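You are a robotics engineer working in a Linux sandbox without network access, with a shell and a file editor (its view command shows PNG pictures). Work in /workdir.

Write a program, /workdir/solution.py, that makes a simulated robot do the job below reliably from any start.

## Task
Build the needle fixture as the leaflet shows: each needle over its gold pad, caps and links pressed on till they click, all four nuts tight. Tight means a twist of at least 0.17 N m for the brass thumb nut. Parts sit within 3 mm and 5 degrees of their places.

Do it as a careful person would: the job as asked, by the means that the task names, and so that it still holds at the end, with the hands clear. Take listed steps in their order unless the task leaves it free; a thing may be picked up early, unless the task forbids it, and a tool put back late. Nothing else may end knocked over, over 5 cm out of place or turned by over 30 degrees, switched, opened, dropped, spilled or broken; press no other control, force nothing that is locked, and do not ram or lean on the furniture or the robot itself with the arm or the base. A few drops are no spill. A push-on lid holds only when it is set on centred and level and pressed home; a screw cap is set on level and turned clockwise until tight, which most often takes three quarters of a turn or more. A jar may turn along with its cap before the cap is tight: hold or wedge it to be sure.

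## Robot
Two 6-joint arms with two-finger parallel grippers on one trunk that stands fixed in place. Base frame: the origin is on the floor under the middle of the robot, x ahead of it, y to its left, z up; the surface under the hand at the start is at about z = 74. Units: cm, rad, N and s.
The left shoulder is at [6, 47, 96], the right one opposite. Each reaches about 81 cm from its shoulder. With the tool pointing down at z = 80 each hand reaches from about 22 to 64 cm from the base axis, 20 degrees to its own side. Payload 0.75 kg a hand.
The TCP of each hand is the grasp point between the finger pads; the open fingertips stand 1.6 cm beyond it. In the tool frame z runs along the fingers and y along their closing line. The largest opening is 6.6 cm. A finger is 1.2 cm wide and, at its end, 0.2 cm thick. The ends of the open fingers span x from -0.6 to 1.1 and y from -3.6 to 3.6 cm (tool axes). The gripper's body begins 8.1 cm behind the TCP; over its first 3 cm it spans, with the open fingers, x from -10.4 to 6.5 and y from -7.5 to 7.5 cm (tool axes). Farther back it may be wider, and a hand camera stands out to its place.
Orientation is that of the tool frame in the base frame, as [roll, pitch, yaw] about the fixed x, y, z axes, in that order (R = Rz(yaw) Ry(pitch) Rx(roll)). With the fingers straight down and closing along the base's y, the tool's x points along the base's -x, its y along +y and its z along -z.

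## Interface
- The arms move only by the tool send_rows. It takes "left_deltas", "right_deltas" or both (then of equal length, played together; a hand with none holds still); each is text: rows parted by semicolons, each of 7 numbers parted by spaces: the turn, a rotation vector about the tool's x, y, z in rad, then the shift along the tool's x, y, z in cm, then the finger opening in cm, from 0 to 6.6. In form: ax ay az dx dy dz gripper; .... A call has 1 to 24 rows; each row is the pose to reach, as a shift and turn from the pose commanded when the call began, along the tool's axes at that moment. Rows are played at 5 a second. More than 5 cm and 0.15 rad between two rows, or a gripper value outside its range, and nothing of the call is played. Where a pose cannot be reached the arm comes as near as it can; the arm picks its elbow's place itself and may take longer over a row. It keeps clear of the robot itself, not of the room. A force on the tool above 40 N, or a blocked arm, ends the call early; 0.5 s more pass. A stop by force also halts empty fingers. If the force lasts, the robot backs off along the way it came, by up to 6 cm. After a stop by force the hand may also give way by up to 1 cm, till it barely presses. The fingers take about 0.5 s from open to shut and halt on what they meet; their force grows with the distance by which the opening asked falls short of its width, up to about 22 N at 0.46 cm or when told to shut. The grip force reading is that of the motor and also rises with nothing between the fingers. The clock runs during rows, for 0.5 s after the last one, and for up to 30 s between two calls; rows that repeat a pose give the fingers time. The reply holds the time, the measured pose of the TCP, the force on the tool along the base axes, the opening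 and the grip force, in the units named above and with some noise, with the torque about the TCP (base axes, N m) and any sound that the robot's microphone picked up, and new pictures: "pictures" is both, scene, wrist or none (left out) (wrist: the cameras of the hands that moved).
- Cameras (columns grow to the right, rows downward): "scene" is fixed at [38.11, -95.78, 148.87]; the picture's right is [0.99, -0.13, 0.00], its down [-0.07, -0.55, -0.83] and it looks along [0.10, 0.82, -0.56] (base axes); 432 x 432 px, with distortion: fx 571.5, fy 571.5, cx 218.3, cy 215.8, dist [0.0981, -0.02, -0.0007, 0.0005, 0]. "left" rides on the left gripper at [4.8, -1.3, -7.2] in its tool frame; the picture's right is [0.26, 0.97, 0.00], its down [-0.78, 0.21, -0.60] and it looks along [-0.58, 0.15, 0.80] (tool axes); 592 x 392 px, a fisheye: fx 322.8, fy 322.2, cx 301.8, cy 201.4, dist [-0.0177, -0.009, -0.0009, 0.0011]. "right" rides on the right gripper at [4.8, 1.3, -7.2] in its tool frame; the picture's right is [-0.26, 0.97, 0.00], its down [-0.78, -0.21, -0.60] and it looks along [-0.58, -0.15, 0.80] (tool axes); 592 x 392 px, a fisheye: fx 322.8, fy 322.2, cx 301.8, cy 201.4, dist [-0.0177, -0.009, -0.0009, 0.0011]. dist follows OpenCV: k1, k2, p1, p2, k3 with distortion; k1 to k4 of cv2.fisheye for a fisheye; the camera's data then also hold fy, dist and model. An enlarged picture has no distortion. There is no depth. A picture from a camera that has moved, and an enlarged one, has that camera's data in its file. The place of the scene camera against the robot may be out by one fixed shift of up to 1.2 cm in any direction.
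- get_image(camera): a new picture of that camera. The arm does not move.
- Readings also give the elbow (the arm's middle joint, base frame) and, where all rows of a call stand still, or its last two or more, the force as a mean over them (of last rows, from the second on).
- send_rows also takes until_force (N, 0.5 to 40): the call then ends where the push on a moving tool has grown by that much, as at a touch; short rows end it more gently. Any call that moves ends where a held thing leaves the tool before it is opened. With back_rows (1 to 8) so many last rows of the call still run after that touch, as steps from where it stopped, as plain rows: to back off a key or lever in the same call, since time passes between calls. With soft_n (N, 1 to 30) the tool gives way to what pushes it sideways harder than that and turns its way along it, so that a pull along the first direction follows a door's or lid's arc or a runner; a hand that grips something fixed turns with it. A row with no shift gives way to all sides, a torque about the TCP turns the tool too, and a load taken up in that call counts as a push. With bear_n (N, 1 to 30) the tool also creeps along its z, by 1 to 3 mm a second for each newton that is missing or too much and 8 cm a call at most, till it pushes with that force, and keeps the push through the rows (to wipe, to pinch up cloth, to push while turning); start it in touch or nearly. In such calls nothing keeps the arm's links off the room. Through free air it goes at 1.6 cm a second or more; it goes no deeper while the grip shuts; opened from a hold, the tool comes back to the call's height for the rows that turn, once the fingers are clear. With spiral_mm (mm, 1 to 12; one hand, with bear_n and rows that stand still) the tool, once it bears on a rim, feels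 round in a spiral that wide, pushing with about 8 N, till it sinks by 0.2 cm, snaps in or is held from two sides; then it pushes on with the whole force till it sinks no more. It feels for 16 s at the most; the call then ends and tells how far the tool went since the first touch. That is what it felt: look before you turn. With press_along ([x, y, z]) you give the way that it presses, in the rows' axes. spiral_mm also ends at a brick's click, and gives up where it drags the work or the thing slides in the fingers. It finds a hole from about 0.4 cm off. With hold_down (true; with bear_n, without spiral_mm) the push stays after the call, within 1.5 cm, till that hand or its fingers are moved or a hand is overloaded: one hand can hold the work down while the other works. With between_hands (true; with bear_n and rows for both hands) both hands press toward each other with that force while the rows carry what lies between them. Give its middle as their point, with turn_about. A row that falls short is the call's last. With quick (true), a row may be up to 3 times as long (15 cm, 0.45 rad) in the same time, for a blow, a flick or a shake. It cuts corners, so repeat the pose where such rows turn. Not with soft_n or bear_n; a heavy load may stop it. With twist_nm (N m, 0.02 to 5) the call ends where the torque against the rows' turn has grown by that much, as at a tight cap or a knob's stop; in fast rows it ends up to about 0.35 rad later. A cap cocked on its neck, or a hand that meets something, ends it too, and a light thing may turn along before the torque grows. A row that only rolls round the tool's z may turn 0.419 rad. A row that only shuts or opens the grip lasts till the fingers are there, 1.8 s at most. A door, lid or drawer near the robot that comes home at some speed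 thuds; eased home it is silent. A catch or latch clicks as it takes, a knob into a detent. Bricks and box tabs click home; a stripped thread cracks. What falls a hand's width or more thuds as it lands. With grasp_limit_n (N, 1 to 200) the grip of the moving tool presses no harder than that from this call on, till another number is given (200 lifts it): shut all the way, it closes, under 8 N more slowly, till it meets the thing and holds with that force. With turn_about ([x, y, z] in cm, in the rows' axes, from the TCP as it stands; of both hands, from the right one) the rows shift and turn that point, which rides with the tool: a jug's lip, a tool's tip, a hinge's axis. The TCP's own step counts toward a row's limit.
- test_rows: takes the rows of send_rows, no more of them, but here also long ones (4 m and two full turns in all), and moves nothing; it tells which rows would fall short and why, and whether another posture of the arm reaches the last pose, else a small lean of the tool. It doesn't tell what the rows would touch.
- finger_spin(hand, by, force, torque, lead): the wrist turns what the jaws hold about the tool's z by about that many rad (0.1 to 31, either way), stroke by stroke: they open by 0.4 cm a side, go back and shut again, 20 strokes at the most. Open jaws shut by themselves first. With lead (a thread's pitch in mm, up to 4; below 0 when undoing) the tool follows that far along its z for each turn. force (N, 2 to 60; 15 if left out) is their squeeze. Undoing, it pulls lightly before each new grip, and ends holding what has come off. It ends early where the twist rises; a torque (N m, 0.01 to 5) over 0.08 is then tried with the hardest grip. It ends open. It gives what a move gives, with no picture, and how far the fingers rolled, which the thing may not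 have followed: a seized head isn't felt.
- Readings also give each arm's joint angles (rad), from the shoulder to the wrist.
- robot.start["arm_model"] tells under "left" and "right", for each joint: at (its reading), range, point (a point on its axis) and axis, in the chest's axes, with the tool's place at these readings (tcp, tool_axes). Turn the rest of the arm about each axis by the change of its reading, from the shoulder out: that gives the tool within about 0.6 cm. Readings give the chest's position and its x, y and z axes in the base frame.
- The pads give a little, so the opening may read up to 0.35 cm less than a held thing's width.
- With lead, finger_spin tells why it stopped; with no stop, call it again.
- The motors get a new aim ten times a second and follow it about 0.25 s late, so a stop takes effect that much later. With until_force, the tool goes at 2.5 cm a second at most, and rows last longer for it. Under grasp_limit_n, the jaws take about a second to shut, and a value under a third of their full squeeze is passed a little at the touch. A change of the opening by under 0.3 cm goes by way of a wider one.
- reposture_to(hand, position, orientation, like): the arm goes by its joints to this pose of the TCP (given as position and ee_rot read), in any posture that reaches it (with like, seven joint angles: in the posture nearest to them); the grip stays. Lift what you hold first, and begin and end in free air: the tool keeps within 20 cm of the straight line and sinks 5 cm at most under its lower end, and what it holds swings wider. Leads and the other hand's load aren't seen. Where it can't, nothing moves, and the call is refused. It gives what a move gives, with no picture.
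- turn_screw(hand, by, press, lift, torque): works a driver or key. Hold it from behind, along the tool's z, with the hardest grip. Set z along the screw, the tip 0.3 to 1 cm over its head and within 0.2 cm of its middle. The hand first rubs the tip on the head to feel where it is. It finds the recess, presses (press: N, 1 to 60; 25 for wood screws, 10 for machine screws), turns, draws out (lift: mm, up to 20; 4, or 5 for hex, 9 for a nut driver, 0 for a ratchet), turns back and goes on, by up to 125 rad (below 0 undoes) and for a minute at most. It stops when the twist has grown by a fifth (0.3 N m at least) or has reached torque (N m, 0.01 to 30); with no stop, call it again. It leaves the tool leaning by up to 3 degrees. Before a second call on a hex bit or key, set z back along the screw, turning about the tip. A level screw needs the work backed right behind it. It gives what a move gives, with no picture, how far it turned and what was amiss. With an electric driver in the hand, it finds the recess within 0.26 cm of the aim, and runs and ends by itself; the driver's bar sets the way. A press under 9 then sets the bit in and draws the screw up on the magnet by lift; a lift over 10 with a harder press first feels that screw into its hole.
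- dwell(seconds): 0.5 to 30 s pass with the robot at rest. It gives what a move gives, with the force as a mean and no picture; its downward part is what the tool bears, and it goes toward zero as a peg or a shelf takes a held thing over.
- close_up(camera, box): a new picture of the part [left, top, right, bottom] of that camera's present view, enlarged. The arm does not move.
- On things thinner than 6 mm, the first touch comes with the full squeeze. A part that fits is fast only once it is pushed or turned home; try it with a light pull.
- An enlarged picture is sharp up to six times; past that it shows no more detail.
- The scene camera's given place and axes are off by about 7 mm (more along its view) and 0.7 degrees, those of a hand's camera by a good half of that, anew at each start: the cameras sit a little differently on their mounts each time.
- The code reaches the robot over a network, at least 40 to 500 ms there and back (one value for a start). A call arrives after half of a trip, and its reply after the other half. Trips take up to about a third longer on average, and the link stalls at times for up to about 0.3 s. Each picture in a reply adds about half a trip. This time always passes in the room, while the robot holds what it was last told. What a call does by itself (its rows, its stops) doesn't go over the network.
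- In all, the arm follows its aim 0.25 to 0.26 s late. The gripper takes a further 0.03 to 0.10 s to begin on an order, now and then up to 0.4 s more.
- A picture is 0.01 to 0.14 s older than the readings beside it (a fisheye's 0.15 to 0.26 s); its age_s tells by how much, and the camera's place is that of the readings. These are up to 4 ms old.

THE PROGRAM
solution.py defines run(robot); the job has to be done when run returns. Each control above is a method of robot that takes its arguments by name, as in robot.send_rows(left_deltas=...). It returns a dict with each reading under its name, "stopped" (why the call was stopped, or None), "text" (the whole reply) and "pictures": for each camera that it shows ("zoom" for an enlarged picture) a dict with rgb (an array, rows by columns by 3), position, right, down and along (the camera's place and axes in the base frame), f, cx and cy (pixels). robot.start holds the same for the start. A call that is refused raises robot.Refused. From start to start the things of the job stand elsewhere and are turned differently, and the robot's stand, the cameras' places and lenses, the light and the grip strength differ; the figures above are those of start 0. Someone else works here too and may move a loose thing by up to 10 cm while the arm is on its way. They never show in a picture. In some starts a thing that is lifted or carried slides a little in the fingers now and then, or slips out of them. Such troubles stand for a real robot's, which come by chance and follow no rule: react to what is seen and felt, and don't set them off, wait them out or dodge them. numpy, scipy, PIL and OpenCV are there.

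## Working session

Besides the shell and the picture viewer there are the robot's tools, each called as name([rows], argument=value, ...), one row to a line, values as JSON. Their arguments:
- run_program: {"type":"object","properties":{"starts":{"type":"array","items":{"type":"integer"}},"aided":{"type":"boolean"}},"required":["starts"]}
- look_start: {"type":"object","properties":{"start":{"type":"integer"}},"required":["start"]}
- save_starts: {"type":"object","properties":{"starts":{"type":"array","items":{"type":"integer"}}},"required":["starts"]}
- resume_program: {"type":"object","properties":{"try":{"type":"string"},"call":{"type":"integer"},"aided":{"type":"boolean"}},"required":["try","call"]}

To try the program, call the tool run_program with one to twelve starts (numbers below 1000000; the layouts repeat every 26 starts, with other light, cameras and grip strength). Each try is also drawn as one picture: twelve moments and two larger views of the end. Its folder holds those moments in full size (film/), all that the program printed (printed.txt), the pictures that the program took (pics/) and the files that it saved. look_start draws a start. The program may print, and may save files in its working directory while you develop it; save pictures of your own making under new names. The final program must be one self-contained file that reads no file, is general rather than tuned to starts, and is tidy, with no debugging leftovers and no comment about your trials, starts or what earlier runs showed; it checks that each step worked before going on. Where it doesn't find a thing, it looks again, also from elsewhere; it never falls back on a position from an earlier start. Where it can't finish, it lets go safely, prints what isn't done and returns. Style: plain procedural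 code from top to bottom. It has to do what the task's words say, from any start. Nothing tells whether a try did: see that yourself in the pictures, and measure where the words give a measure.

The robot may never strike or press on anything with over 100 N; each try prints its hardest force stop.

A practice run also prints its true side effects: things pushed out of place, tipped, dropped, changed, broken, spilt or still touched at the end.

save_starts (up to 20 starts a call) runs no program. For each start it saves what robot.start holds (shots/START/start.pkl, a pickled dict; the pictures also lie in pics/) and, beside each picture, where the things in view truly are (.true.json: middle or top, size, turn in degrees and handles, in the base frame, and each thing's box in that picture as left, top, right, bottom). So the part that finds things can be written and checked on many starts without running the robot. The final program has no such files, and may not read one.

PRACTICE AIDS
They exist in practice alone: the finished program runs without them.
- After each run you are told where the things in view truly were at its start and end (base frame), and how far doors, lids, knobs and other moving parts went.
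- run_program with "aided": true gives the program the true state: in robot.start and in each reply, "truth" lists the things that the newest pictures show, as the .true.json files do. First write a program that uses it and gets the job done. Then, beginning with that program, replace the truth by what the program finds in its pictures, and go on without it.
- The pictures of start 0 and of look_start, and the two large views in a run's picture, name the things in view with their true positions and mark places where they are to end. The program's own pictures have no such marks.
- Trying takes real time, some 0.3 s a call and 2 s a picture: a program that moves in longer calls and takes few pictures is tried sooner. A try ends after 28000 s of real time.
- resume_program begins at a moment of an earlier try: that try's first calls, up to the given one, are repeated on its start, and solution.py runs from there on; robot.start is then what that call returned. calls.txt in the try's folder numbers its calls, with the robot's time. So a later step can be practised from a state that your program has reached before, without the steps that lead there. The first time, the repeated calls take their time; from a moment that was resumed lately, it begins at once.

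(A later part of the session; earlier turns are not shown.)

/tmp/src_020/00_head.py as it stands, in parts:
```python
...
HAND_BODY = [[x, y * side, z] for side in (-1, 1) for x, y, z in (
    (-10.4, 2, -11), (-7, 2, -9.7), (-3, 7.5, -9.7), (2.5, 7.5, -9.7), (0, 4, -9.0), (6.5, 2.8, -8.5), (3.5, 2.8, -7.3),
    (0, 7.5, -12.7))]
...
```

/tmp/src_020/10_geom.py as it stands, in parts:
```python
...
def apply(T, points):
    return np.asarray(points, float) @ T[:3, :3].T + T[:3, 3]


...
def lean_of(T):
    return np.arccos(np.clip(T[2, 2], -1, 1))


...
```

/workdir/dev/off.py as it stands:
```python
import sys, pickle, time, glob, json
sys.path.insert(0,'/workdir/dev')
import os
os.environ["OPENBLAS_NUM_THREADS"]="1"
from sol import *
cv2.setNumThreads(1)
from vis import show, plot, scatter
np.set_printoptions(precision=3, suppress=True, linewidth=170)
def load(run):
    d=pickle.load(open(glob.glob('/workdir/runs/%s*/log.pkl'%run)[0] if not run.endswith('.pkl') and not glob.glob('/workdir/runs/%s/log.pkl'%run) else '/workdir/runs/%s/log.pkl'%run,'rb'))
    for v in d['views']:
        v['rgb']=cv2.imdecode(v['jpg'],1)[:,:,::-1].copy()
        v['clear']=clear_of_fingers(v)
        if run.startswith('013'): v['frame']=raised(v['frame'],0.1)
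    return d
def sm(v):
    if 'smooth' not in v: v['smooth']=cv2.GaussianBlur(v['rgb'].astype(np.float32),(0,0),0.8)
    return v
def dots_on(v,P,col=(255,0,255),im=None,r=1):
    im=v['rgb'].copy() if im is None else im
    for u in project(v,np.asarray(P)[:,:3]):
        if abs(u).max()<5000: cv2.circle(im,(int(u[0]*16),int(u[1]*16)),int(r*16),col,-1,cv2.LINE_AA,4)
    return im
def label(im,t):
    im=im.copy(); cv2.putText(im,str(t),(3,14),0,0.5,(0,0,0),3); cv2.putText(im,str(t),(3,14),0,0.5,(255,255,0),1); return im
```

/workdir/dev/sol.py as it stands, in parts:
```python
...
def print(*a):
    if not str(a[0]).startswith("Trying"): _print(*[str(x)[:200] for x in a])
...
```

```bash
cd /workdir/dev; python3 - <<'EOF'
from off import *
for run,calls in (('020_start13',(510,513,518)),('020_start3',(632,637,642,647,652,657))):
    d=pickle.load(open('/workdir/runs/%s/log.pkl'%run,'rb'))
    S={s['call']:s for s in d['sent']}
    for c in calls:
        T=S[c]['tip']; P=apply(T,HAND_BODY); i=P[:,2].argmin()
        print(run,c,'tilt %.0f'%np.degrees(np.pi-lean_of(T)),'down in tool',(-T[2,:3]).round(2),'tip',T[:3,3].round(1),'low',P[i].round(1),HAND_BODY[i],S[c]['F'].round(1))
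EOF
```

```text
020_start13 510 tilt 62 down in tool [-0.11 -0.88  0.47] tip [41.4  6.6 76.6] low [40.5 19.  74.3] [-3, -7.5, -9.7] [-15.7  12.9  27.3   2.9   0.2   1.2]
020_start13 513 tilt 70 down in tool [-0.09 -0.93  0.35] tip [51.6  2.8 78.1] low [50.7 14.8 74.2] [-3, -7.5, -9.7] [ 0.8 -1.1  0.2  0.2  0.   0. ]
020_start13 518 tilt 74 down in tool [-0.11 -0.96  0.28] tip [54.8 -0.1 78.9] low [51.8 11.2 74.1] [-3, -7.5, -9.7] [-3.   0.8  3.5  0.5  0.1  0.1]
020_start3 632 tilt 62 down in tool [-0.12 -0.87  0.48] tip [41.1  2.  78.1] low [39.7 14.4 75.8] [-3, -7.5, -9.7] [ 5.9 -5.   1.1  0.4  0.1 -0.1]
020_start3 637 tilt 67 down in tool [-0.13 -0.91  0.38] tip [41.   1.9 79. ] low [44.8 13.4 75.5] [-3, -7.5, -9.7] [ 7.  -5.2 -0.4  0.2 -0.2 -0.3]
020_start3 642 tilt 70 down in tool [-0.1  -0.94  0.34] tip [42.1  3.4 78.2] low [41.4 15.3 74.2] [-3, -7.5, -9.7] [0.  0.3 1.8 0.3 0.  0.1]
020_start3 647 tilt 69 down in tool [-0.13 -0.92  0.36] tip [42.   2.6 77.9] low [42.3 14.6 74.2] [-3, -7.5, -9.7] [-1.3  0.   1.8  0.3  0.   0.2]
020_start3 652 tilt 70 down in tool [-0.12 -0.93  0.35] tip [40.4  1.  78.2] low [45.2 11.9 74.2] [-3, -7.5, -9.7] [-0.7  0.8  2.9  0.4 -0.4  0.4]
020_start3 657 tilt 69 down in tool [-0.13 -0.93  0.35] tip [42.3  0.3 79.1] low [44.7 12.  75.2] [-3, -7.5, -9.7] [-1.2 -0.3  2.2  0.6 -0.3  0.5]
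```

```bash
cd /workdir; wc -l src/*; ls runs | tail -30; cat src/00_head.py src/03_parts.py src/04_steps.py
```

```text
    59 src/00_head.py
    39 src/03_parts.py
    41 src/04_steps.py
    19 src/05_dots.py
    86 src/10_geom.py
   191 src/20_arm.py
   138 src/30_camera.py
   165 src/40_calibrate.py
   145 src/45_start.py
   322 src/50_shapes.py
    88 src/55_map.py
   151 src/57_stock.py
   193 src/60_plan.py
   170 src/70_carry.py
   241 src/75_fit.py
   108 src/80_drag.py
    86 src/90_run.py
  2242 total
012_start4
012_start9
013_start0
013_start4
013_start9
014_start13
014_start17
014_start2
014_start5
014_start7
014_start8
015_start17
016_start17
017_start17
017_start43
018_start0
018_start13
018_start17
018_start3
018_start5
018_start7
019_start0
020_start0
020_start1
020_start12
020_start13
020_start3
020_start4
020_start5
020_start9
"""Builds the needle fixture.  Lengths are in cm and angles in rad."""
from functools import cache
from itertools import product

import cv2
import numpy as np
from numpy.linalg import inv
from scipy import fft
from scipy.spatial import cKDTree
from scipy.spatial.transform import Rotation

# The arms.
JOINTS = [0, 1, 3, 4, 5, 6]
OPEN = 6.6
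TIP_IN_TOOL = (0.3, 0.0, 1.6)
LAG_LOW = np.array([-2.5, -0.66, -13.0, -3.0, -4.0, -2.5]) / 1000
LAG_HIGH = np.array([2.5, -0.1, -3.0, 3.0, 3.0, 2.5]) / 1000
STIFFNESS = 28500
ERROR_SPREAD = np.array([0.015, 0.01, 0.02, 0.05, 0.05, 0.05, 0.7, 0.7, 0.7, 0.006, 0.006, 0.006,
                         0.7, 0.7, 0.4, 0.006, 0.006, 0.003, 0.004, 0.006, 0.006])
ARM_NOISE = np.repeat([0.02, 0.001], 3)
# One finger, from the middle of its tip's inner edge: its outline, and solids that hold it.
FINGER_OUTLINE = [[0.495, 0.018, 0.018], [-0.495, 0.0, -0.018], [0.486, 0.175, 0.049],
                  [1.123, 1.51, -3.1], [-1.601, 0.307, -3.1]]
FINGER_HULLS = [
    [[0.5, 0, 0], [-0.5, 0, 0], [0.5, 0.18, 0.05], [-0.5, 0.18, 0.05], [1.35, 0.4, -4.2], [1.35, 2.0, -4.2],
     [-2.0, 0.4, -4.2], [-2.0, 2.0, -4.2]],
    [[1.5, 0.4, -4.2], [1.5, 3.0, -4.2], [-2.0, 0.4, -4.2], [-2.0, 3.0, -4.2], [2.0, 0.4, -7.5], [2.0, 3.0, -7.5],
     [-3.0, 0.6, -7.5], [-3.0, 3.0, -7.5]],
]
# Points on the gripper's body and its camera.
HAND_BODY = [[x, y * side, z] for side in (-1, 1) for x, y, z in (
    (-10.4, 2, -11), (-7, 2, -9.7), (-3, 7.5, -9.7), (2.5, 7.5, -9.7), (0, 4, -9.0), (6.5, 2.8, -8.5), (3.5, 2.8, -7.3),
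    (0, 7.5, -12.7))]

# The pictures: the least slope of an edge, and the merits from which a part is likely and sure.
EDGE_SLOPE = 0.6
LIKELY = 0.52
SURE = 0.66

# The bench and the base.
TABLE = 74.0
PLATE_TOP = TABLE + 1.1
PLATE_HALF = np.array([7.5, 10.0])
CARRY = TABLE + 10
OWN_STAND = 24.0
# Distance, angle ahead of the fingers, lean, turn and roll of the views that measure an arm.
CALIBRATION_VIEWS = [(34, 0.55, 0.1, 0.0, 0.0), (28, 0.5, 0.15, -0.6, 0.2), (25, 0.3, 0.5, -0.3, -0.2),
                     (30, 0.15, 0.6, 0.2, 0.1), (26, 0.5, 0.1, 0.5, -0.2), (38, 0.75, -0.1, 0.2, 0.0),
                     (25, 0.6, 0.0, -0.1, 0.0), (30, 0.4, 0.3, 0.4, 0.0), (30, 0.4, 0.3, -0.4, 0.0),
                     (34, 0.3, 0.5, 0.0, 0.0)]
# Places round the base over which the table is searched.
SURVEY = [(-6, 14), (8, 14), (8, 27), (-6, 27), (-20, 27), (-20, 14),
          (-20, 0), (-20, -14), (-20, -27), (-6, -27), (8, -27), (8, -14), (-6, -14)]
# The map of the table: its corner, its size in cells, and the heights at which it tells what is solid.
MAP_LOW = np.array([18.0, -62.0])
MAP_SIZE = (280, 496)
CELL = 0.25
LEVELS = np.arange(1.0, 15.0)

# The parts.  A solid is (x, y, bottom, top, radius) or (x, y, bottom, top, half along x, half along y);
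# a mark is an outline on one: (x, y, z, radius) or (x, y, z, half along x, half along y).
# "period" is the turn about z after which a part looks the same; "rests" are (roll, pitch, height) as it may lie.
QUARTER = np.pi / 2
SHAPES = {
    "nest": {"colour": "blue", "count": 1, "period": np.pi, "rests": [(0, 0, 0)],
             "solids": [(0, 0, 0, 1.24, 4.75, 2.83), (5.6, 0, 0, 1.24, 0.935), (-5.6, 0, 0, 1.24, 0.935)],
             "marks": [(0, 0, 1.24, 4.35, 2.5), (5.6, 0, 1.24, 0.33), (-5.6, 0, 1.24, 0.33)]},
    "board": {"colour": "red", "count": 1, "period": 2 * np.pi, "rests": [(0, 0, 0)],
              "solids": [(0, 0, 0, 0.16, 4.3, 2.39), (0, -0.9, 0.16, 1.64, 1.09, 0.735)],
              "marks": [(x, 1.6, 0.17, 0.295) for x in (-3, -1, 1, 3)]},
    "cap": {"colour": "white", "count": 2, "period": 0, "rests": [(0, 0, 0), (0, 1.05, 0), (0, np.pi, 0)],
            "solids": [(0, 0, 0, 0.25, 1.6), (0, 0, 0.25, 1.68, 0.785)], "marks": []},
    "pillar": {"colour": "steel", "count": 4, "period": 0, "rests": [(0, 0, 0), (0, QUARTER, 0)],
               "solids": [(0, 0, 0.07, 2.33, 0.79), (0, 0, 0, 2.4, 0.72)], "marks": [(0, 0, 2.4, 0.37), (0, 0, 0, 0.37)]},
    "nut": {"colour": "brass", "count": 4, "period": 0, "rests": [(0, 0, 0), (0, QUARTER, 0), (0, np.pi, 0)],
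            "solids": [(0, 0, 0.82, 1.85, 1.19), (0, 0, 0, 0.82, 0.82)],
            "marks": [(0, 0, 1.93, 1.07), (0, 0, 1.93, 0.335), (0, 0, 0, 0.335)]},
}
for COLOUR in ("red", "black"):
    SHAPES[COLOUR + " link"] = {
        "colour": COLOUR, "count": 1, "period": np.pi, "rests": [(0, 0, 0), (QUARTER, 0, 0), (np.pi, 0, 0)], "marks": [],
        "solids": [(0, 0, 1.13, 3.07, 1.47, 0.53), (0.95, 0, 0, 1.13, 0.15), (-0.95, 0, 0, 1.13, 0.15)]}
for COLOUR, LENGTH in (("red", 8.1), ("yellow", 7.02), ("green", 7.02), ("black", 8.1)):
    SHAPES[COLOUR + " arm"] = {
        "colour": COLOUR, "count": 1, "period": 2 * np.pi,
        "rests": [(0, -0.16, 0), (0, 0, 0.9), (QUARTER, 0.07, 0), (0, -0.55, 0)],
        "solids": [(0, 0, 0, 0.89, 0.895), ((LENGTH + 0.85) / 2, 0, 0.02, 0.86, (LENGTH - 0.85) / 2, 0.285),
                   (LENGTH - 0.28, 0, -1.19, 0.02, 0.05)],
        "marks": [(0, 0, 0.89, 0.34), (0, 0, 0, 0.34)]}
# Ranges of log(red / green), log(blue / green) and log(brightness) for each colour.
COLOURS = {
    "red": [(0.4, 3), (-0.15, 0.6), (3, 6)], "yellow": [(-0.05, 0.35), (-2, -0.3), (3.5, 6)],
    "brass": [(-0.05, 0.4), (-2, -0.25), (3.5, 6)], "green": [(-2, -0.35), (-0.8, -0.08), (3, 6)],
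    "blue": [(-0.7, -0.2), (0.1, 0.7), (4.4, 6)], "black": [(-0.25, 0.1), (-0.1, 0.3), (0, 4.7)],
    "white": [(-0.15, 0.08), (-0.08, 0.15), (5.0, 6)], "steel": [(-0.25, 0.1), (-0.1, 0.3), (4.0, 6)],
}
RANDOM = np.random.default_rng(0)

# The base, in its own axes, from the top of its plate.
STUDS = [(5.2, y) for y in (7.2, 2.4, -2.4, -7.2)]
PINS = [(-3, y) for y in (5.6, -5.6)]
SOCKETS = [(-6.2, y) for y in (8.75, 6.85, -6.85, -8.75)]
ARM_YAWS = [np.arctan2(pad - y, -1.4 - x) for (x, y), pad in zip(STUDS, (3, 1, -1, -3))]
BASE = {"solids": [(0, 0, -1.1, 0, *PLATE_HALF)] + [(*at, 0, 4.0, 0.3) for at in STUDS] + [(*at, 0, 2.2, 0.3) for at in PINS]
        + [(*at, 0, 1.15, 0.55) for at in SOCKETS]
        + [(x + 3 * np.cos(yaw), y + 3 * np.sin(yaw), 0, 3.25, 0.75) for (x, y), yaw in zip(STUDS, ARM_YAWS)]}
# The leaflet's steps: a part, its x, y, z and yaw on the base, and how far over that it first touches.
STEPS = ([("nest", (-3, 0, 0, QUARTER), 2.2), ("board", (-3, 0, 1.0, -QUARTER), 0.25)]
         + [("cap", (*at, 1.24, 0), 1.0) for at in PINS]
         + [("red link", (-6.2, 7.8, 0, QUARTER), 1.15), ("black link", (-6.2, -7.8, 0, QUARTER), 1.15)]
         + [("pillar", (*at, 0, 0), 4.0) for at in STUDS]
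         + [(colour + " arm", (*at, 2.4, yaw), 1.6)
            for colour, at, yaw in zip(("red", "yellow", "green", "black"), STUDS, ARM_YAWS)]
         + [("nut", (*at, 3.3, 0), 0.7) for at in STUDS])
SNAPS = ("cap", "red link", "black link")
NUT_TWIST = 0.26

# Ways to hold a part: where the pads touch, where the fingertips then are (across and past that), the widths along
# y and z there, the hand's headings, its largest lean, its rolls, and a cost; from 5 on the part can't be fitted so.
ROUND = np.arange(24) * np.pi / 12
ALONG = np.array([0, np.pi])
GRIPS = {
    "nest": [((x, 0, 0.75), (0, 0.45), (5.66, 0), ALONG, 0.8, [0], abs(x) / 4) for x in (0, -2.4, 2.4)],
    "board": [((0, -0.9, 1.1), (0, 0.5), (1.47, 0), ALONG, 0.9, [0], 0),
              ((0, -0.9, 1.1), (0, 0.5), (2.18, 0), ALONG + QUARTER, 0.9, [0], 0.5)],
    "cap": [((0, 0, 1.15), (0, 0.45), (1.57, 0), ROUND, 0.9, [0], 0)],
    "pillar": [((0, 0, 1.7), (0, 0.6), (1.58, 0), ROUND, 2.5, [0], 0)],
    "nut": [((0, 0, 1.3), (0.33, 1.0), (2.38, 0), ROUND, 0, [0], 0), ((0, 0, 1.35), (0, 0.6), (2.38, 0), ROUND, 3.2, [0], 5)],
    "link": [((0, 0, 2.4), (0, 0.5), (1.08, 0), ALONG, 0.9, [0], 0),
             ((0, 0, 2.2), (0, 0.4), (2.98, 0), ALONG + QUARTER, 3.2, [0], 1)],
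    "arm": [((0, 0, 0.55), (0, 0.3), (1.79, 0), np.pi + np.array([0, -0.4, 0.4]), 0.9, [0], 0),
            ((0, 0, 0.55), (0, 0.3), (1.79, 0), [0, -0.4, 0.4], 0.9, [0], 5)]
    + [((x, 0, 0.44), (0, 0.3), (0.57, 0.84), ALONG, 0.9, np.arange(-15, 17) * np.pi / 16, 5) for x in (2.2, 4.5)],
    "socket": [((0, 0, 0.7), (0, 0.4), (1.1, 0), ROUND, 0.9, [0], 0)],
}
# How a held part may have moved: its slide along the fingers, the spread of x, y, z, pitch and swivel, and a doubt.
SLIDES = [(0.0, (0.12, 0.04, 0.0, 0.0, 0.05), 0.0), (0.1, (0.15, 0.04, 0.25, 0.0, 0.05), 0.05),
          (0.6, (0.2, 0.04, 0.25, 0.0, 0.05), 0.06), (0.1, (0.25, 0.04, 0.25, 0.12, 0.15), 0.09)]
```

```bash
cd /workdir; cat src/10_geom.py src/20_arm.py src/30_camera.py
```

```text
# ---------------------------------------------------------------- geometry

def rot(vector):
    return cv2.Rodrigues(np.asarray(vector, float))[0]


def rot_z(angle):
    return rot([0, 0, angle])


def rot_vector(R):
    return Rotation.from_matrix(R).as_rotvec()


def frame(p=(0, 0, 0), R=None):
    T = np.eye(4)
    T[:3, 3] = p
    if R is not None:
        T[:3, :3] = R
    return T


def flat_frame(x, y, z, yaw=0.0):
    return frame((x, y, z), rot_z(yaw))


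def step_frame(x):
    """The frame that shifts by x[:3] and turns by x[3:6]."""
    return frame(x[:3], rot(x[3:6]))


def frame_step(T):
    return np.r_[T[:3, 3], rot_vector(T[:3, :3])]


def shifted(T, shift):
    return frame(T[:3, 3] + shift, T[:3, :3])


def raised(T, height):
    return shifted(T, np.array([0, 0, height]))


def apply(T, points):
    return np.asarray(points, float) @ T[:3, :3].T + T[:3, 3]


def yaw_of(T):
    return np.arctan2(T[1, 0], T[0, 0])


def lean_of(T):
    return np.arccos(np.clip(T[2, 2], -1, 1))


def wrap(angle):
    return (angle + np.pi) % (2 * np.pi) - np.pi


def squared_up(R):
    u, _, v = np.linalg.svd(np.asarray(R, float))
    return u @ v


def blend(A, B, t):
    turn = rot_vector(A[:3, :3].T @ B[:3, :3])
    return frame(A[:3, 3] + t * (B[:3, 3] - A[:3, 3]), A[:3, :3] @ rot(t * turn))


def hand_frame(tip, yaw=0.0, lean=0.0):
    """Fingertips at tip, pointing down and leaning forward along the heading yaw."""
    return frame(tip, rot_z(yaw) @ rot([0, -lean, 0]) @ np.diag([-1.0, 1.0, -1.0]))


def solve(residual, x, scale, rounds=4, step=1e-5):
    """Least squares on residual(x) = (misses, priors), trusting misses over scale less; gives x and its information."""
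    x = np.array(x, float)
    for _ in range(rounds):
        misses, priors = residual(x)
        r = np.r_[misses, priors]
        weight = np.r_[1 / np.sqrt(1 + (misses / scale) ** 2), np.ones(len(priors))]
        J = np.array([(np.concatenate(residual(x + step * e)) - r) * weight / step for e in np.eye(len(x))]).T
        x = x - np.linalg.lstsq(J, r * weight, rcond=None)[0]
    return x, J.T @ J


# ---------------------------------------------------------------- arm model

def new_arm(robot, side):
    start = robot.start
    model = start["arm_model"][side]
    chest = np.array(start["chest position"], float)
    axes = np.array(model["axis"], float)[JOINTS]
    tool = frame(np.array(model["tcp"]) + chest, squared_up(np.transpose(model["tool_axes"])))
    picture = start["pictures"][side]
    arm = {
        "side": side, "sign": 1 if side == "left" else -1,
        "zero": np.array(model["at"])[JOINTS], "range": np.array(model["range"])[JOINTS],
        "points": np.array(model["point"])[JOINTS] + chest,
        "axes": axes / np.linalg.norm(axes, axis=1, keepdims=True),
        "tool": tool, "aim": tool, "q": np.array(model["at"])[JOINTS], "grip": OPEN,
        "lens": {key: picture[key] for key in ("f", "fy", "cx", "cy", "dist", "model")},
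        "size": picture["rgb"].shape[1::-1],
        "mounts": [inv(tool) @ picture_frame(picture)],
        "errors": np.zeros(len(ERROR_SPREAD)), "sights": [],
        "width": OPEN, "held": None, "adrift": True, "clicked": False,
    }
    arm["mount"] = arm["mounts"][0]
    arm["tip"] = inv(arm["mount"]) @ frame(TIP_IN_TOOL)
    return arm


def picture_frame(picture):
    axes = np.transpose([picture["right"], picture["down"], picture["along"]])
    return frame(picture["position"], squared_up(axes))


def forward(arm, q):
    """The tool's frame as the motors read it, and its Jacobian."""
    R, t = np.eye(3), np.zeros(3)
    axes, points = np.empty((6, 3)), np.empty((6, 3))
    for j, turn in enumerate(q - arm["zero"]):
        axis, point = arm["axes"][j], arm["points"][j]
        axes[j], points[j] = R @ axis, R @ point + t
        Q = rot(axis * turn)
        t, R = t + R @ (point - Q @ point), R @ Q
    T = frame(t, R) @ arm["tool"]
    return T, np.r_[np.cross(axes, T[:3, 3] - points).T, axes.T]


def true_camera(arm, q, errors=None):
    """The camera's true frame: joint offsets, sag, the camera's mount and the arm's foot."""
    e = arm["errors"] if errors is None else errors
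    T, J = forward(arm, q + e[:6])
    sag = J @ (np.r_[0, e[17:21], 0] * J[2] / 30)
    T = frame(T[:3, 3] + sag[:3], rot(sag[3:]) @ T[:3, :3])
    lean = rot([e[15], e[16], 0])
    shoulder = arm["points"][1]
    return frame(shoulder - lean @ shoulder + e[12:15], lean) @ T @ step_frame(e[6:12]) @ arm["mount"]


def true_tip(arm, q=None):
    """The frame midway between the fingertips, with the tool's axes."""
    return true_camera(arm, arm["q"] if q is None else q) @ arm["tip"]


def rough_joints(arm, tips):
    """Joint readings, elbow up, for any number of fingertip frames, from the lengths of the links."""
    e = arm["errors"]
    tools = tips @ inv(step_frame(e[6:12]) @ arm["mount"] @ arm["tip"])
    shoulder, elbow, wrist = arm["points"][[1, 2, 4]]
    upper, fore, hand = np.linalg.norm([elbow - shoulder, wrist - elbow, arm["tool"][:3, 3] - wrist], axis=1)
    x, y, z = np.moveaxis(tools[..., :3, 3] - tools[..., :3, 2] * hand - shoulder - e[12:15], -1, 0)
    span = np.sqrt(x * x + y * y + z * z)
    bend = np.arccos(np.clip((span ** 2 - upper ** 2 - fore ** 2) / (2 * upper * fore), -1, 1))
    tilt = np.arccos(z / span) - np.arctan2(fore * np.sin(bend), upper + fore * np.cos(bend))
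    offset = np.arccos((elbow - shoulder)[2] / upper) - arm["zero"][1]
    heading = np.arctan2(y, x)
    side = np.stack([-np.sin(heading), np.cos(heading), 0 * x], axis=-1)
    sine = np.sin(tilt + bend)
    along = np.stack([sine * np.cos(heading), sine * np.sin(heading), np.cos(tilt + bend)], axis=-1)
    along, side, up = [(v[..., None] * tools[..., :3, :3]).sum(axis=-2) for v in (along, side, np.cross(along, side))]
    return np.stack([heading * arm["axes"][0, 2], tilt - offset, bend + offset,
                     arm["sign"] * np.arctan2(-side[..., 2], -up[..., 2]), np.arccos(np.clip(along[..., 2], -1, 1)),
                     arm["sign"] * np.arctan2(-along[..., 1], -along[..., 0])], axis=-1) - e[:6]


def read_joints(arm, T, q):
    """Joint angles near q at which the motors read the tool frame T."""
    for _ in range(3):
        T0, J = forward(arm, q)
        q = q + np.linalg.solve(J, np.r_[T[:3, 3] - T0[:3, 3], rot_vector(T[:3, :3] @ T0[:3, :3].T)])
    return q


def joints_for(arm, tip, near=None):
    """Joint readings that truly put the fingertips at the frame tip, or None."""
    q = rough_joints(arm, tip) if near is None else near
    for _ in range(12 if margin_of(arm, q) > -0.3 else 0):
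        T = true_tip(arm, q)
        tool, J = forward(arm, q)
        turn = rot_vector(tip[:3, :3] @ T[:3, :3].T)
        shift = tip[:3, 3] - T[:3, 3] - np.cross(turn, T[:3, 3] - tool[:3, 3])
        change = np.linalg.lstsq(J, np.r_[shift, turn], rcond=None)[0]
        q = q + change * min(1.0, 0.3 / (np.abs(change).max() + 1e-9))
        if np.abs(change).max() < 1e-4:
            return q
    return None


def margin_of(arm, q):
    """How far the joints are from their stops and from a straight elbow or wrist, in rad."""
    if q is None:
        return -1.0
    low = np.maximum(arm["range"][:, 0] + 0.08, [-9, -9, 0.55, -1.9, 0.3, -9])
    high = np.minimum(arm["range"][:, 1] - [0, 0.01, 0, 0, 0.05, 0.08], [9, 9, 9, 1.9, 9, 9])
    return np.minimum(q - low, high - q).min(axis=-1)


# ---------------------------------------------------------------- moving

def take_reply(arm, reply):
    side = arm["side"]
    tool = frame(reply[side + "_position"], Rotation.from_euler("xyz", reply[side + "_ee_rot"]).as_matrix())
    q = np.array(reply[side + "_joint angles"])[JOINTS]
    T, J = forward(arm, q)
    miss = np.r_[tool[:3, 3] - T[:3, 3], rot_vector(tool[:3, :3] @ T[:3, :3].T), np.zeros(6)]
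    weight = np.repeat([100, 1500, 1000, 1000], 3)
    arm["q"] = q + np.linalg.lstsq(np.r_[J, np.eye(6)] * weight[:, None], miss * weight, rcond=None)[0]
    arm["width"] = reply[side + "_grip_width"]
    arm["clicked"] |= "snap" in reply["text"] or "click" in reply["text"]
    arm["reply"] = reply  #D
    if reply["stopped"]:
        arm.update(aim=tool, adrift=True)


def lead(arm, q, way):
    """The command that makes the joints pass q against friction; way runs from -1 to 1 for each."""
    lag = (LAG_LOW + LAG_HIGH) / 2 + way * (LAG_HIGH - LAG_LOW) / 2
    lag[1] *= abs(forward(arm, q)[1][2, 1])
    return q + lag


def send(robot, arm, steps, grips, **options):
    """Sends rows of a shift and a turn each; gives the reason if the call stopped early."""
    rows = [np.r_[step[3:].round(3), step[:3].round(2), round(float(grip), 2)] for step, grip in zip(steps, grips)]
    text = ";".join(" ".join("%.3f" % value for value in row) for row in rows)
    reply = robot.send_rows(**{arm["side"] + "_deltas": text}, pictures="none", **options)
    arm["aim"] = arm["aim"] @ frame(rows[-1][3:6], rot(rows[-1][:3]))
    arm["grip"] = rows[-1][6]
    take_reply(arm, reply)
    return reply["stopped"]


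def play(robot, arm, commands, grip=None):
    """Sends joint commands, with more rows before the first if that is far off."""
    poses = [forward(arm, q)[0] for q in commands]
    gap = frame_step(inv(arm["aim"]) @ poses[0])
    count = int(max(np.linalg.norm(gap[:3]) / 4.5, np.linalg.norm(gap[3:]) / 0.14)) + 1
    poses = [blend(arm["aim"], poses[0], i / count) for i in range(1, count)] + poses
    for first in range(0, len(poses), 24):
        steps = [frame_step(inv(arm["aim"]) @ pose) for pose in poses[first:first + 24]]
        stopped = send(robot, arm, steps, [arm["grip"] if grip is None else grip] * len(steps))
        if stopped:
            raise RuntimeError(stopped)


def take_command(robot, arm, q):
    """Commands a pose outright, so that the rows that follow start from a known one."""
    T = forward(arm, lead(arm, q, 0))[0]
    angles = Rotation.from_matrix(T[:3, :3]).as_euler("xyz")
    reply = robot.reposture_to(hand=arm["side"], position=T[:3, 3].tolist(), orientation=angles.tolist(),
                               like=np.insert(q, 2, 0).tolist())
    arm.update(aim=T, adrift=False)
    take_reply(arm, reply)


def commands_along(arm, path, stride, swing=0.13):
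    """Rows through the joint path, no longer than stride (cm) and swing (rad)."""
    out = []
    for a, b in zip(path, path[1:]):
        frames = [forward(arm, a + (b - a) * t)[0] for t in np.linspace(0, 1, 5)]
        steps = np.array([frame_step(inv(A) @ B) for A, B in zip(frames, frames[1:])])
        shift, turn = np.linalg.norm(steps[:, :3], axis=1).max(), np.linalg.norm(steps[:, 3:], axis=1).max()
        count = int(np.ceil(max(4 * shift / stride, 4 * turn / swing, 1e-6)))
        way = np.clip((b - a) / 0.002, -1, 1)
        out += [lead(arm, a + (b - a) * (i + 1) / count, way) for i in range(count)]
    return out


def follow(robot, arm, path, stride=4.0, grip=None):
    """Moves from where the arm is through the joint path, and eases off at its end."""
    commands = commands_along(arm, [arm["q"]] + list(path), stride)
    eased = (commands[-1] + lead(arm, path[-1], 0)) / 2
    play(robot, arm, commands + [commands[-1], eased], grip)


# ---------------------------------------------------------------- pictures

def project(view, points):
    """Pixels of points given in the frame in which view["frame"] is the camera."""
    T = view["frame"]
    X = (np.atleast_2d(points) - T[:3, 3]) @ T[:3, :3]
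    if view.get("model") == "fisheye":
        radius = np.hypot(X[:, 0], X[:, 1]) + 1e-9
        angle = np.arctan2(radius, X[:, 2])
        bent = np.polyval(np.r_[view["dist"][::-1], 1], np.minimum(angle, 1.3) ** 2) * angle
        plane = X[:, :2] * (bent / radius)[:, None]
    else:
        plane = X[:, :2] / np.maximum(X[:, 2:], 1e-3)
    return plane * [view["f"], view.get("fy", view["f"])] + [view["cx"], view["cy"]]


def seen_from(view, T):
    return dict(view, frame=T)


def inside(view, pixels, border=4):
    height, width = view["rgb"].shape[:2]
    return (pixels.min(axis=-1) > border) & (pixels[..., 0] < width - border) & (pixels[..., 1] < height - border)


def sample(image, pixels):
    pixels = np.clip(pixels, -1e4, 1e4).astype(np.float32)
    return cv2.remap(image, pixels[..., 0], pixels[..., 1], cv2.INTER_LINEAR, borderMode=cv2.BORDER_REPLICATE)


def look(robot, arm, points=None, least=50):
    """A picture from the hand's camera, enlarged to hold the given points."""
    if points is None:
        picture = robot.get_image(camera=arm["side"])["pictures"][arm["side"]]
    else:
        pixels = project(dict(arm["lens"], frame=true_camera(arm, arm["q"])), points)
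        size = np.array(arm["size"])
        pixels = np.clip(pixels, 0, size)
        half = np.clip(np.ptp(pixels, axis=0).max() / 2, least, size.min() / 2 - 1)
        middle = np.clip((pixels.min(axis=0) + pixels.max(axis=0)) / 2, half, size - half)
        box = np.r_[middle - half, middle + half].round().astype(int).tolist()
        picture = robot.close_up(camera=arm["side"], box=box)["pictures"]["zoom"]
    read = picture_frame(picture)
    if len(arm["mounts"]) < 8:
        arm["mounts"].append(inv(forward(arm, arm["q"])[0]) @ read)
        arm["mount"] = frame(np.median([T[:3, 3] for T in arm["mounts"]], axis=0),
                             squared_up(sum(T[:3, :3] for T in arm["mounts"])))
    arm["q"] = read_joints(arm, read @ inv(arm["mount"]), arm["q"])
    return new_view(picture, arm, true_camera(arm, arm["q"]))


def new_view(picture, arm, camera):
    view = {key: picture[key] for key in ("rgb", "f", "fy", "cx", "cy", "dist", "model") if key in picture}
    view.update(read=picture_frame(picture), q=arm["q"], frame=camera, tip=arm["tip"], width=arm["width"])
    view["clear"] = clear_of_fingers(view)
    return view


def finger_points(points, side, width):
    return np.array(points) * [1, side, 1] + [0, side * width / 2, 0]


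def clear_of_fingers(view):
    """For each pixel, the angle to the nearest finger or border of the picture."""
    mask = np.zeros(view["rgb"].shape[:2], np.uint8)
    own = seen_from(view, inv(view["tip"]))
    for side in (-1, 1):
        for hull in FINGER_HULLS:
            corners = finger_points(hull, side, view["width"])
            cloud = corners[:, None] + np.linspace(0, 1, 6)[:, None, None, None] * (corners - corners[:, None])
            pixels = np.clip(project(own, cloud.reshape(-1, 3)), -4000, 4000)
            cv2.fillConvexPoly(mask, cv2.convexHull(pixels.astype(np.int32)), 1)
    mask[[0, -1]] = mask[:, [0, -1]] = 1
    return cv2.distanceTransform(1 - mask, cv2.DIST_L2, 3) / view["f"]


def shown(view, pixels, margin=0.012):
    return sample(view["clear"], pixels if pixels.ndim == 3 else pixels[None]).reshape(pixels.shape[:-1]) > margin


def softened(view, blur):
    return cv2.GaussianBlur(view["rgb"].astype(np.float32), (0, 0), blur)


def cut_out(view, centre, radius, scale):
    """The view turned to centre and cut to radius around it, at scale pixels a cm."""
    eye = view["frame"][:3, 3]
    distance = np.linalg.norm(centre - eye)
    along = (centre - eye) / distance
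    down = np.cross(along, view["frame"][:3, 0])
    down /= np.linalg.norm(down)
    half = int(radius * scale)
    cut = {"frame": frame(eye, np.c_[np.cross(down, along), down, along]), "f": scale * distance, "cx": half, "cy": half}
    v, u = np.mgrid[-half:half + 1, -half:half + 1] / scale
    pixels = project(view, apply(cut["frame"], np.c_[u.ravel(), v.ravel(), np.full(u.size, distance)]))
    pixels = pixels.reshape(u.shape + (2,))
    shrink = np.linalg.norm(pixels[half, half + 1] - pixels[half, half])
    cut["rgb"] = sample(softened(view, 0.3 + 0.4 * shrink), pixels)
    cut["clear"] = sample(view["clear"], pixels)
    cut["clear"][[0, -1]] = cut["clear"][:, [0, -1]] = 0
    return dict(cut, smooth=softened(cut, 0.7), least=view.get("least", 0.8))


def from_above(view, low, high, z, scale):
    """The picture laid on the level plane at z; rows run along x and columns along y."""
    x, y = np.meshgrid(np.arange(low[0], high[0], 1 / scale), np.arange(low[1], high[1], 1 / scale), indexing="ij")
    pixels = project(view, np.c_[x.ravel(), y.ravel(), np.full(x.size, z)]).reshape(x.shape + (2,))
    return sample(view["rgb"], pixels), pixels


def line(a, b, spacing=0.15, trim=0.06):
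    """Points along an edge, each with its direction."""
    a, b = np.array(a, float), np.array(b, float)
    length = np.linalg.norm(b - a)
    t = np.linspace(trim / length, 1 - trim / length, max(2, int(length / spacing)))[:, None]
    return np.c_[a + (b - a) * t, np.tile((b - a) / length, (len(t), 1))]


def find_edges(view, edges, reach):
    """For each model point, the best edge in the picture within reach pixels across it."""
    pixels = project(view, edges[:, :3])
    along = project(view, edges[:, :3] + 0.01 * edges[:, 3:]) - pixels
    along /= np.linalg.norm(along, axis=1, keepdims=True) + 1e-12
    across = np.c_[-along[:, 1], along[:, 0]]
    offsets = np.arange(-reach - 2, reach + 2.1, 0.5)
    spots = pixels[:, None] + offsets[:, None] * across[:, None]
    profile = sum(sample(view["smooth"], spots + k * along[:, None]) for k in (-1.5, 0, 1.5)) / 3
    slope = np.linalg.norm(profile[:, 4:] - profile[:, :-4], axis=2) / np.sqrt(40 + profile[:, 2:-2].mean(axis=2))
    offsets, middle = offsets[3:-3], slope[:, 1:-1]
    peak = (middle >= slope[:, 2:]) & (middle > slope[:, :-2])
    best = (np.sqrt(middle) * peak * np.exp(-0.5 * (offsets / reach) ** 2)).argmax(axis=1)
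    rows = np.arange(len(best))
    before, top, after = slope[rows, best], slope[rows, best + 1], slope[rows, best + 2]
    offset = offsets[best] + 0.25 * (after - before) / (2 * top - before - after + 1e-6) * peak[rows, best]
    found = peak[rows, best] & (top > EDGE_SLOPE) & inside(view, pixels)
    return pixels + offset[:, None] * across, across, found
```

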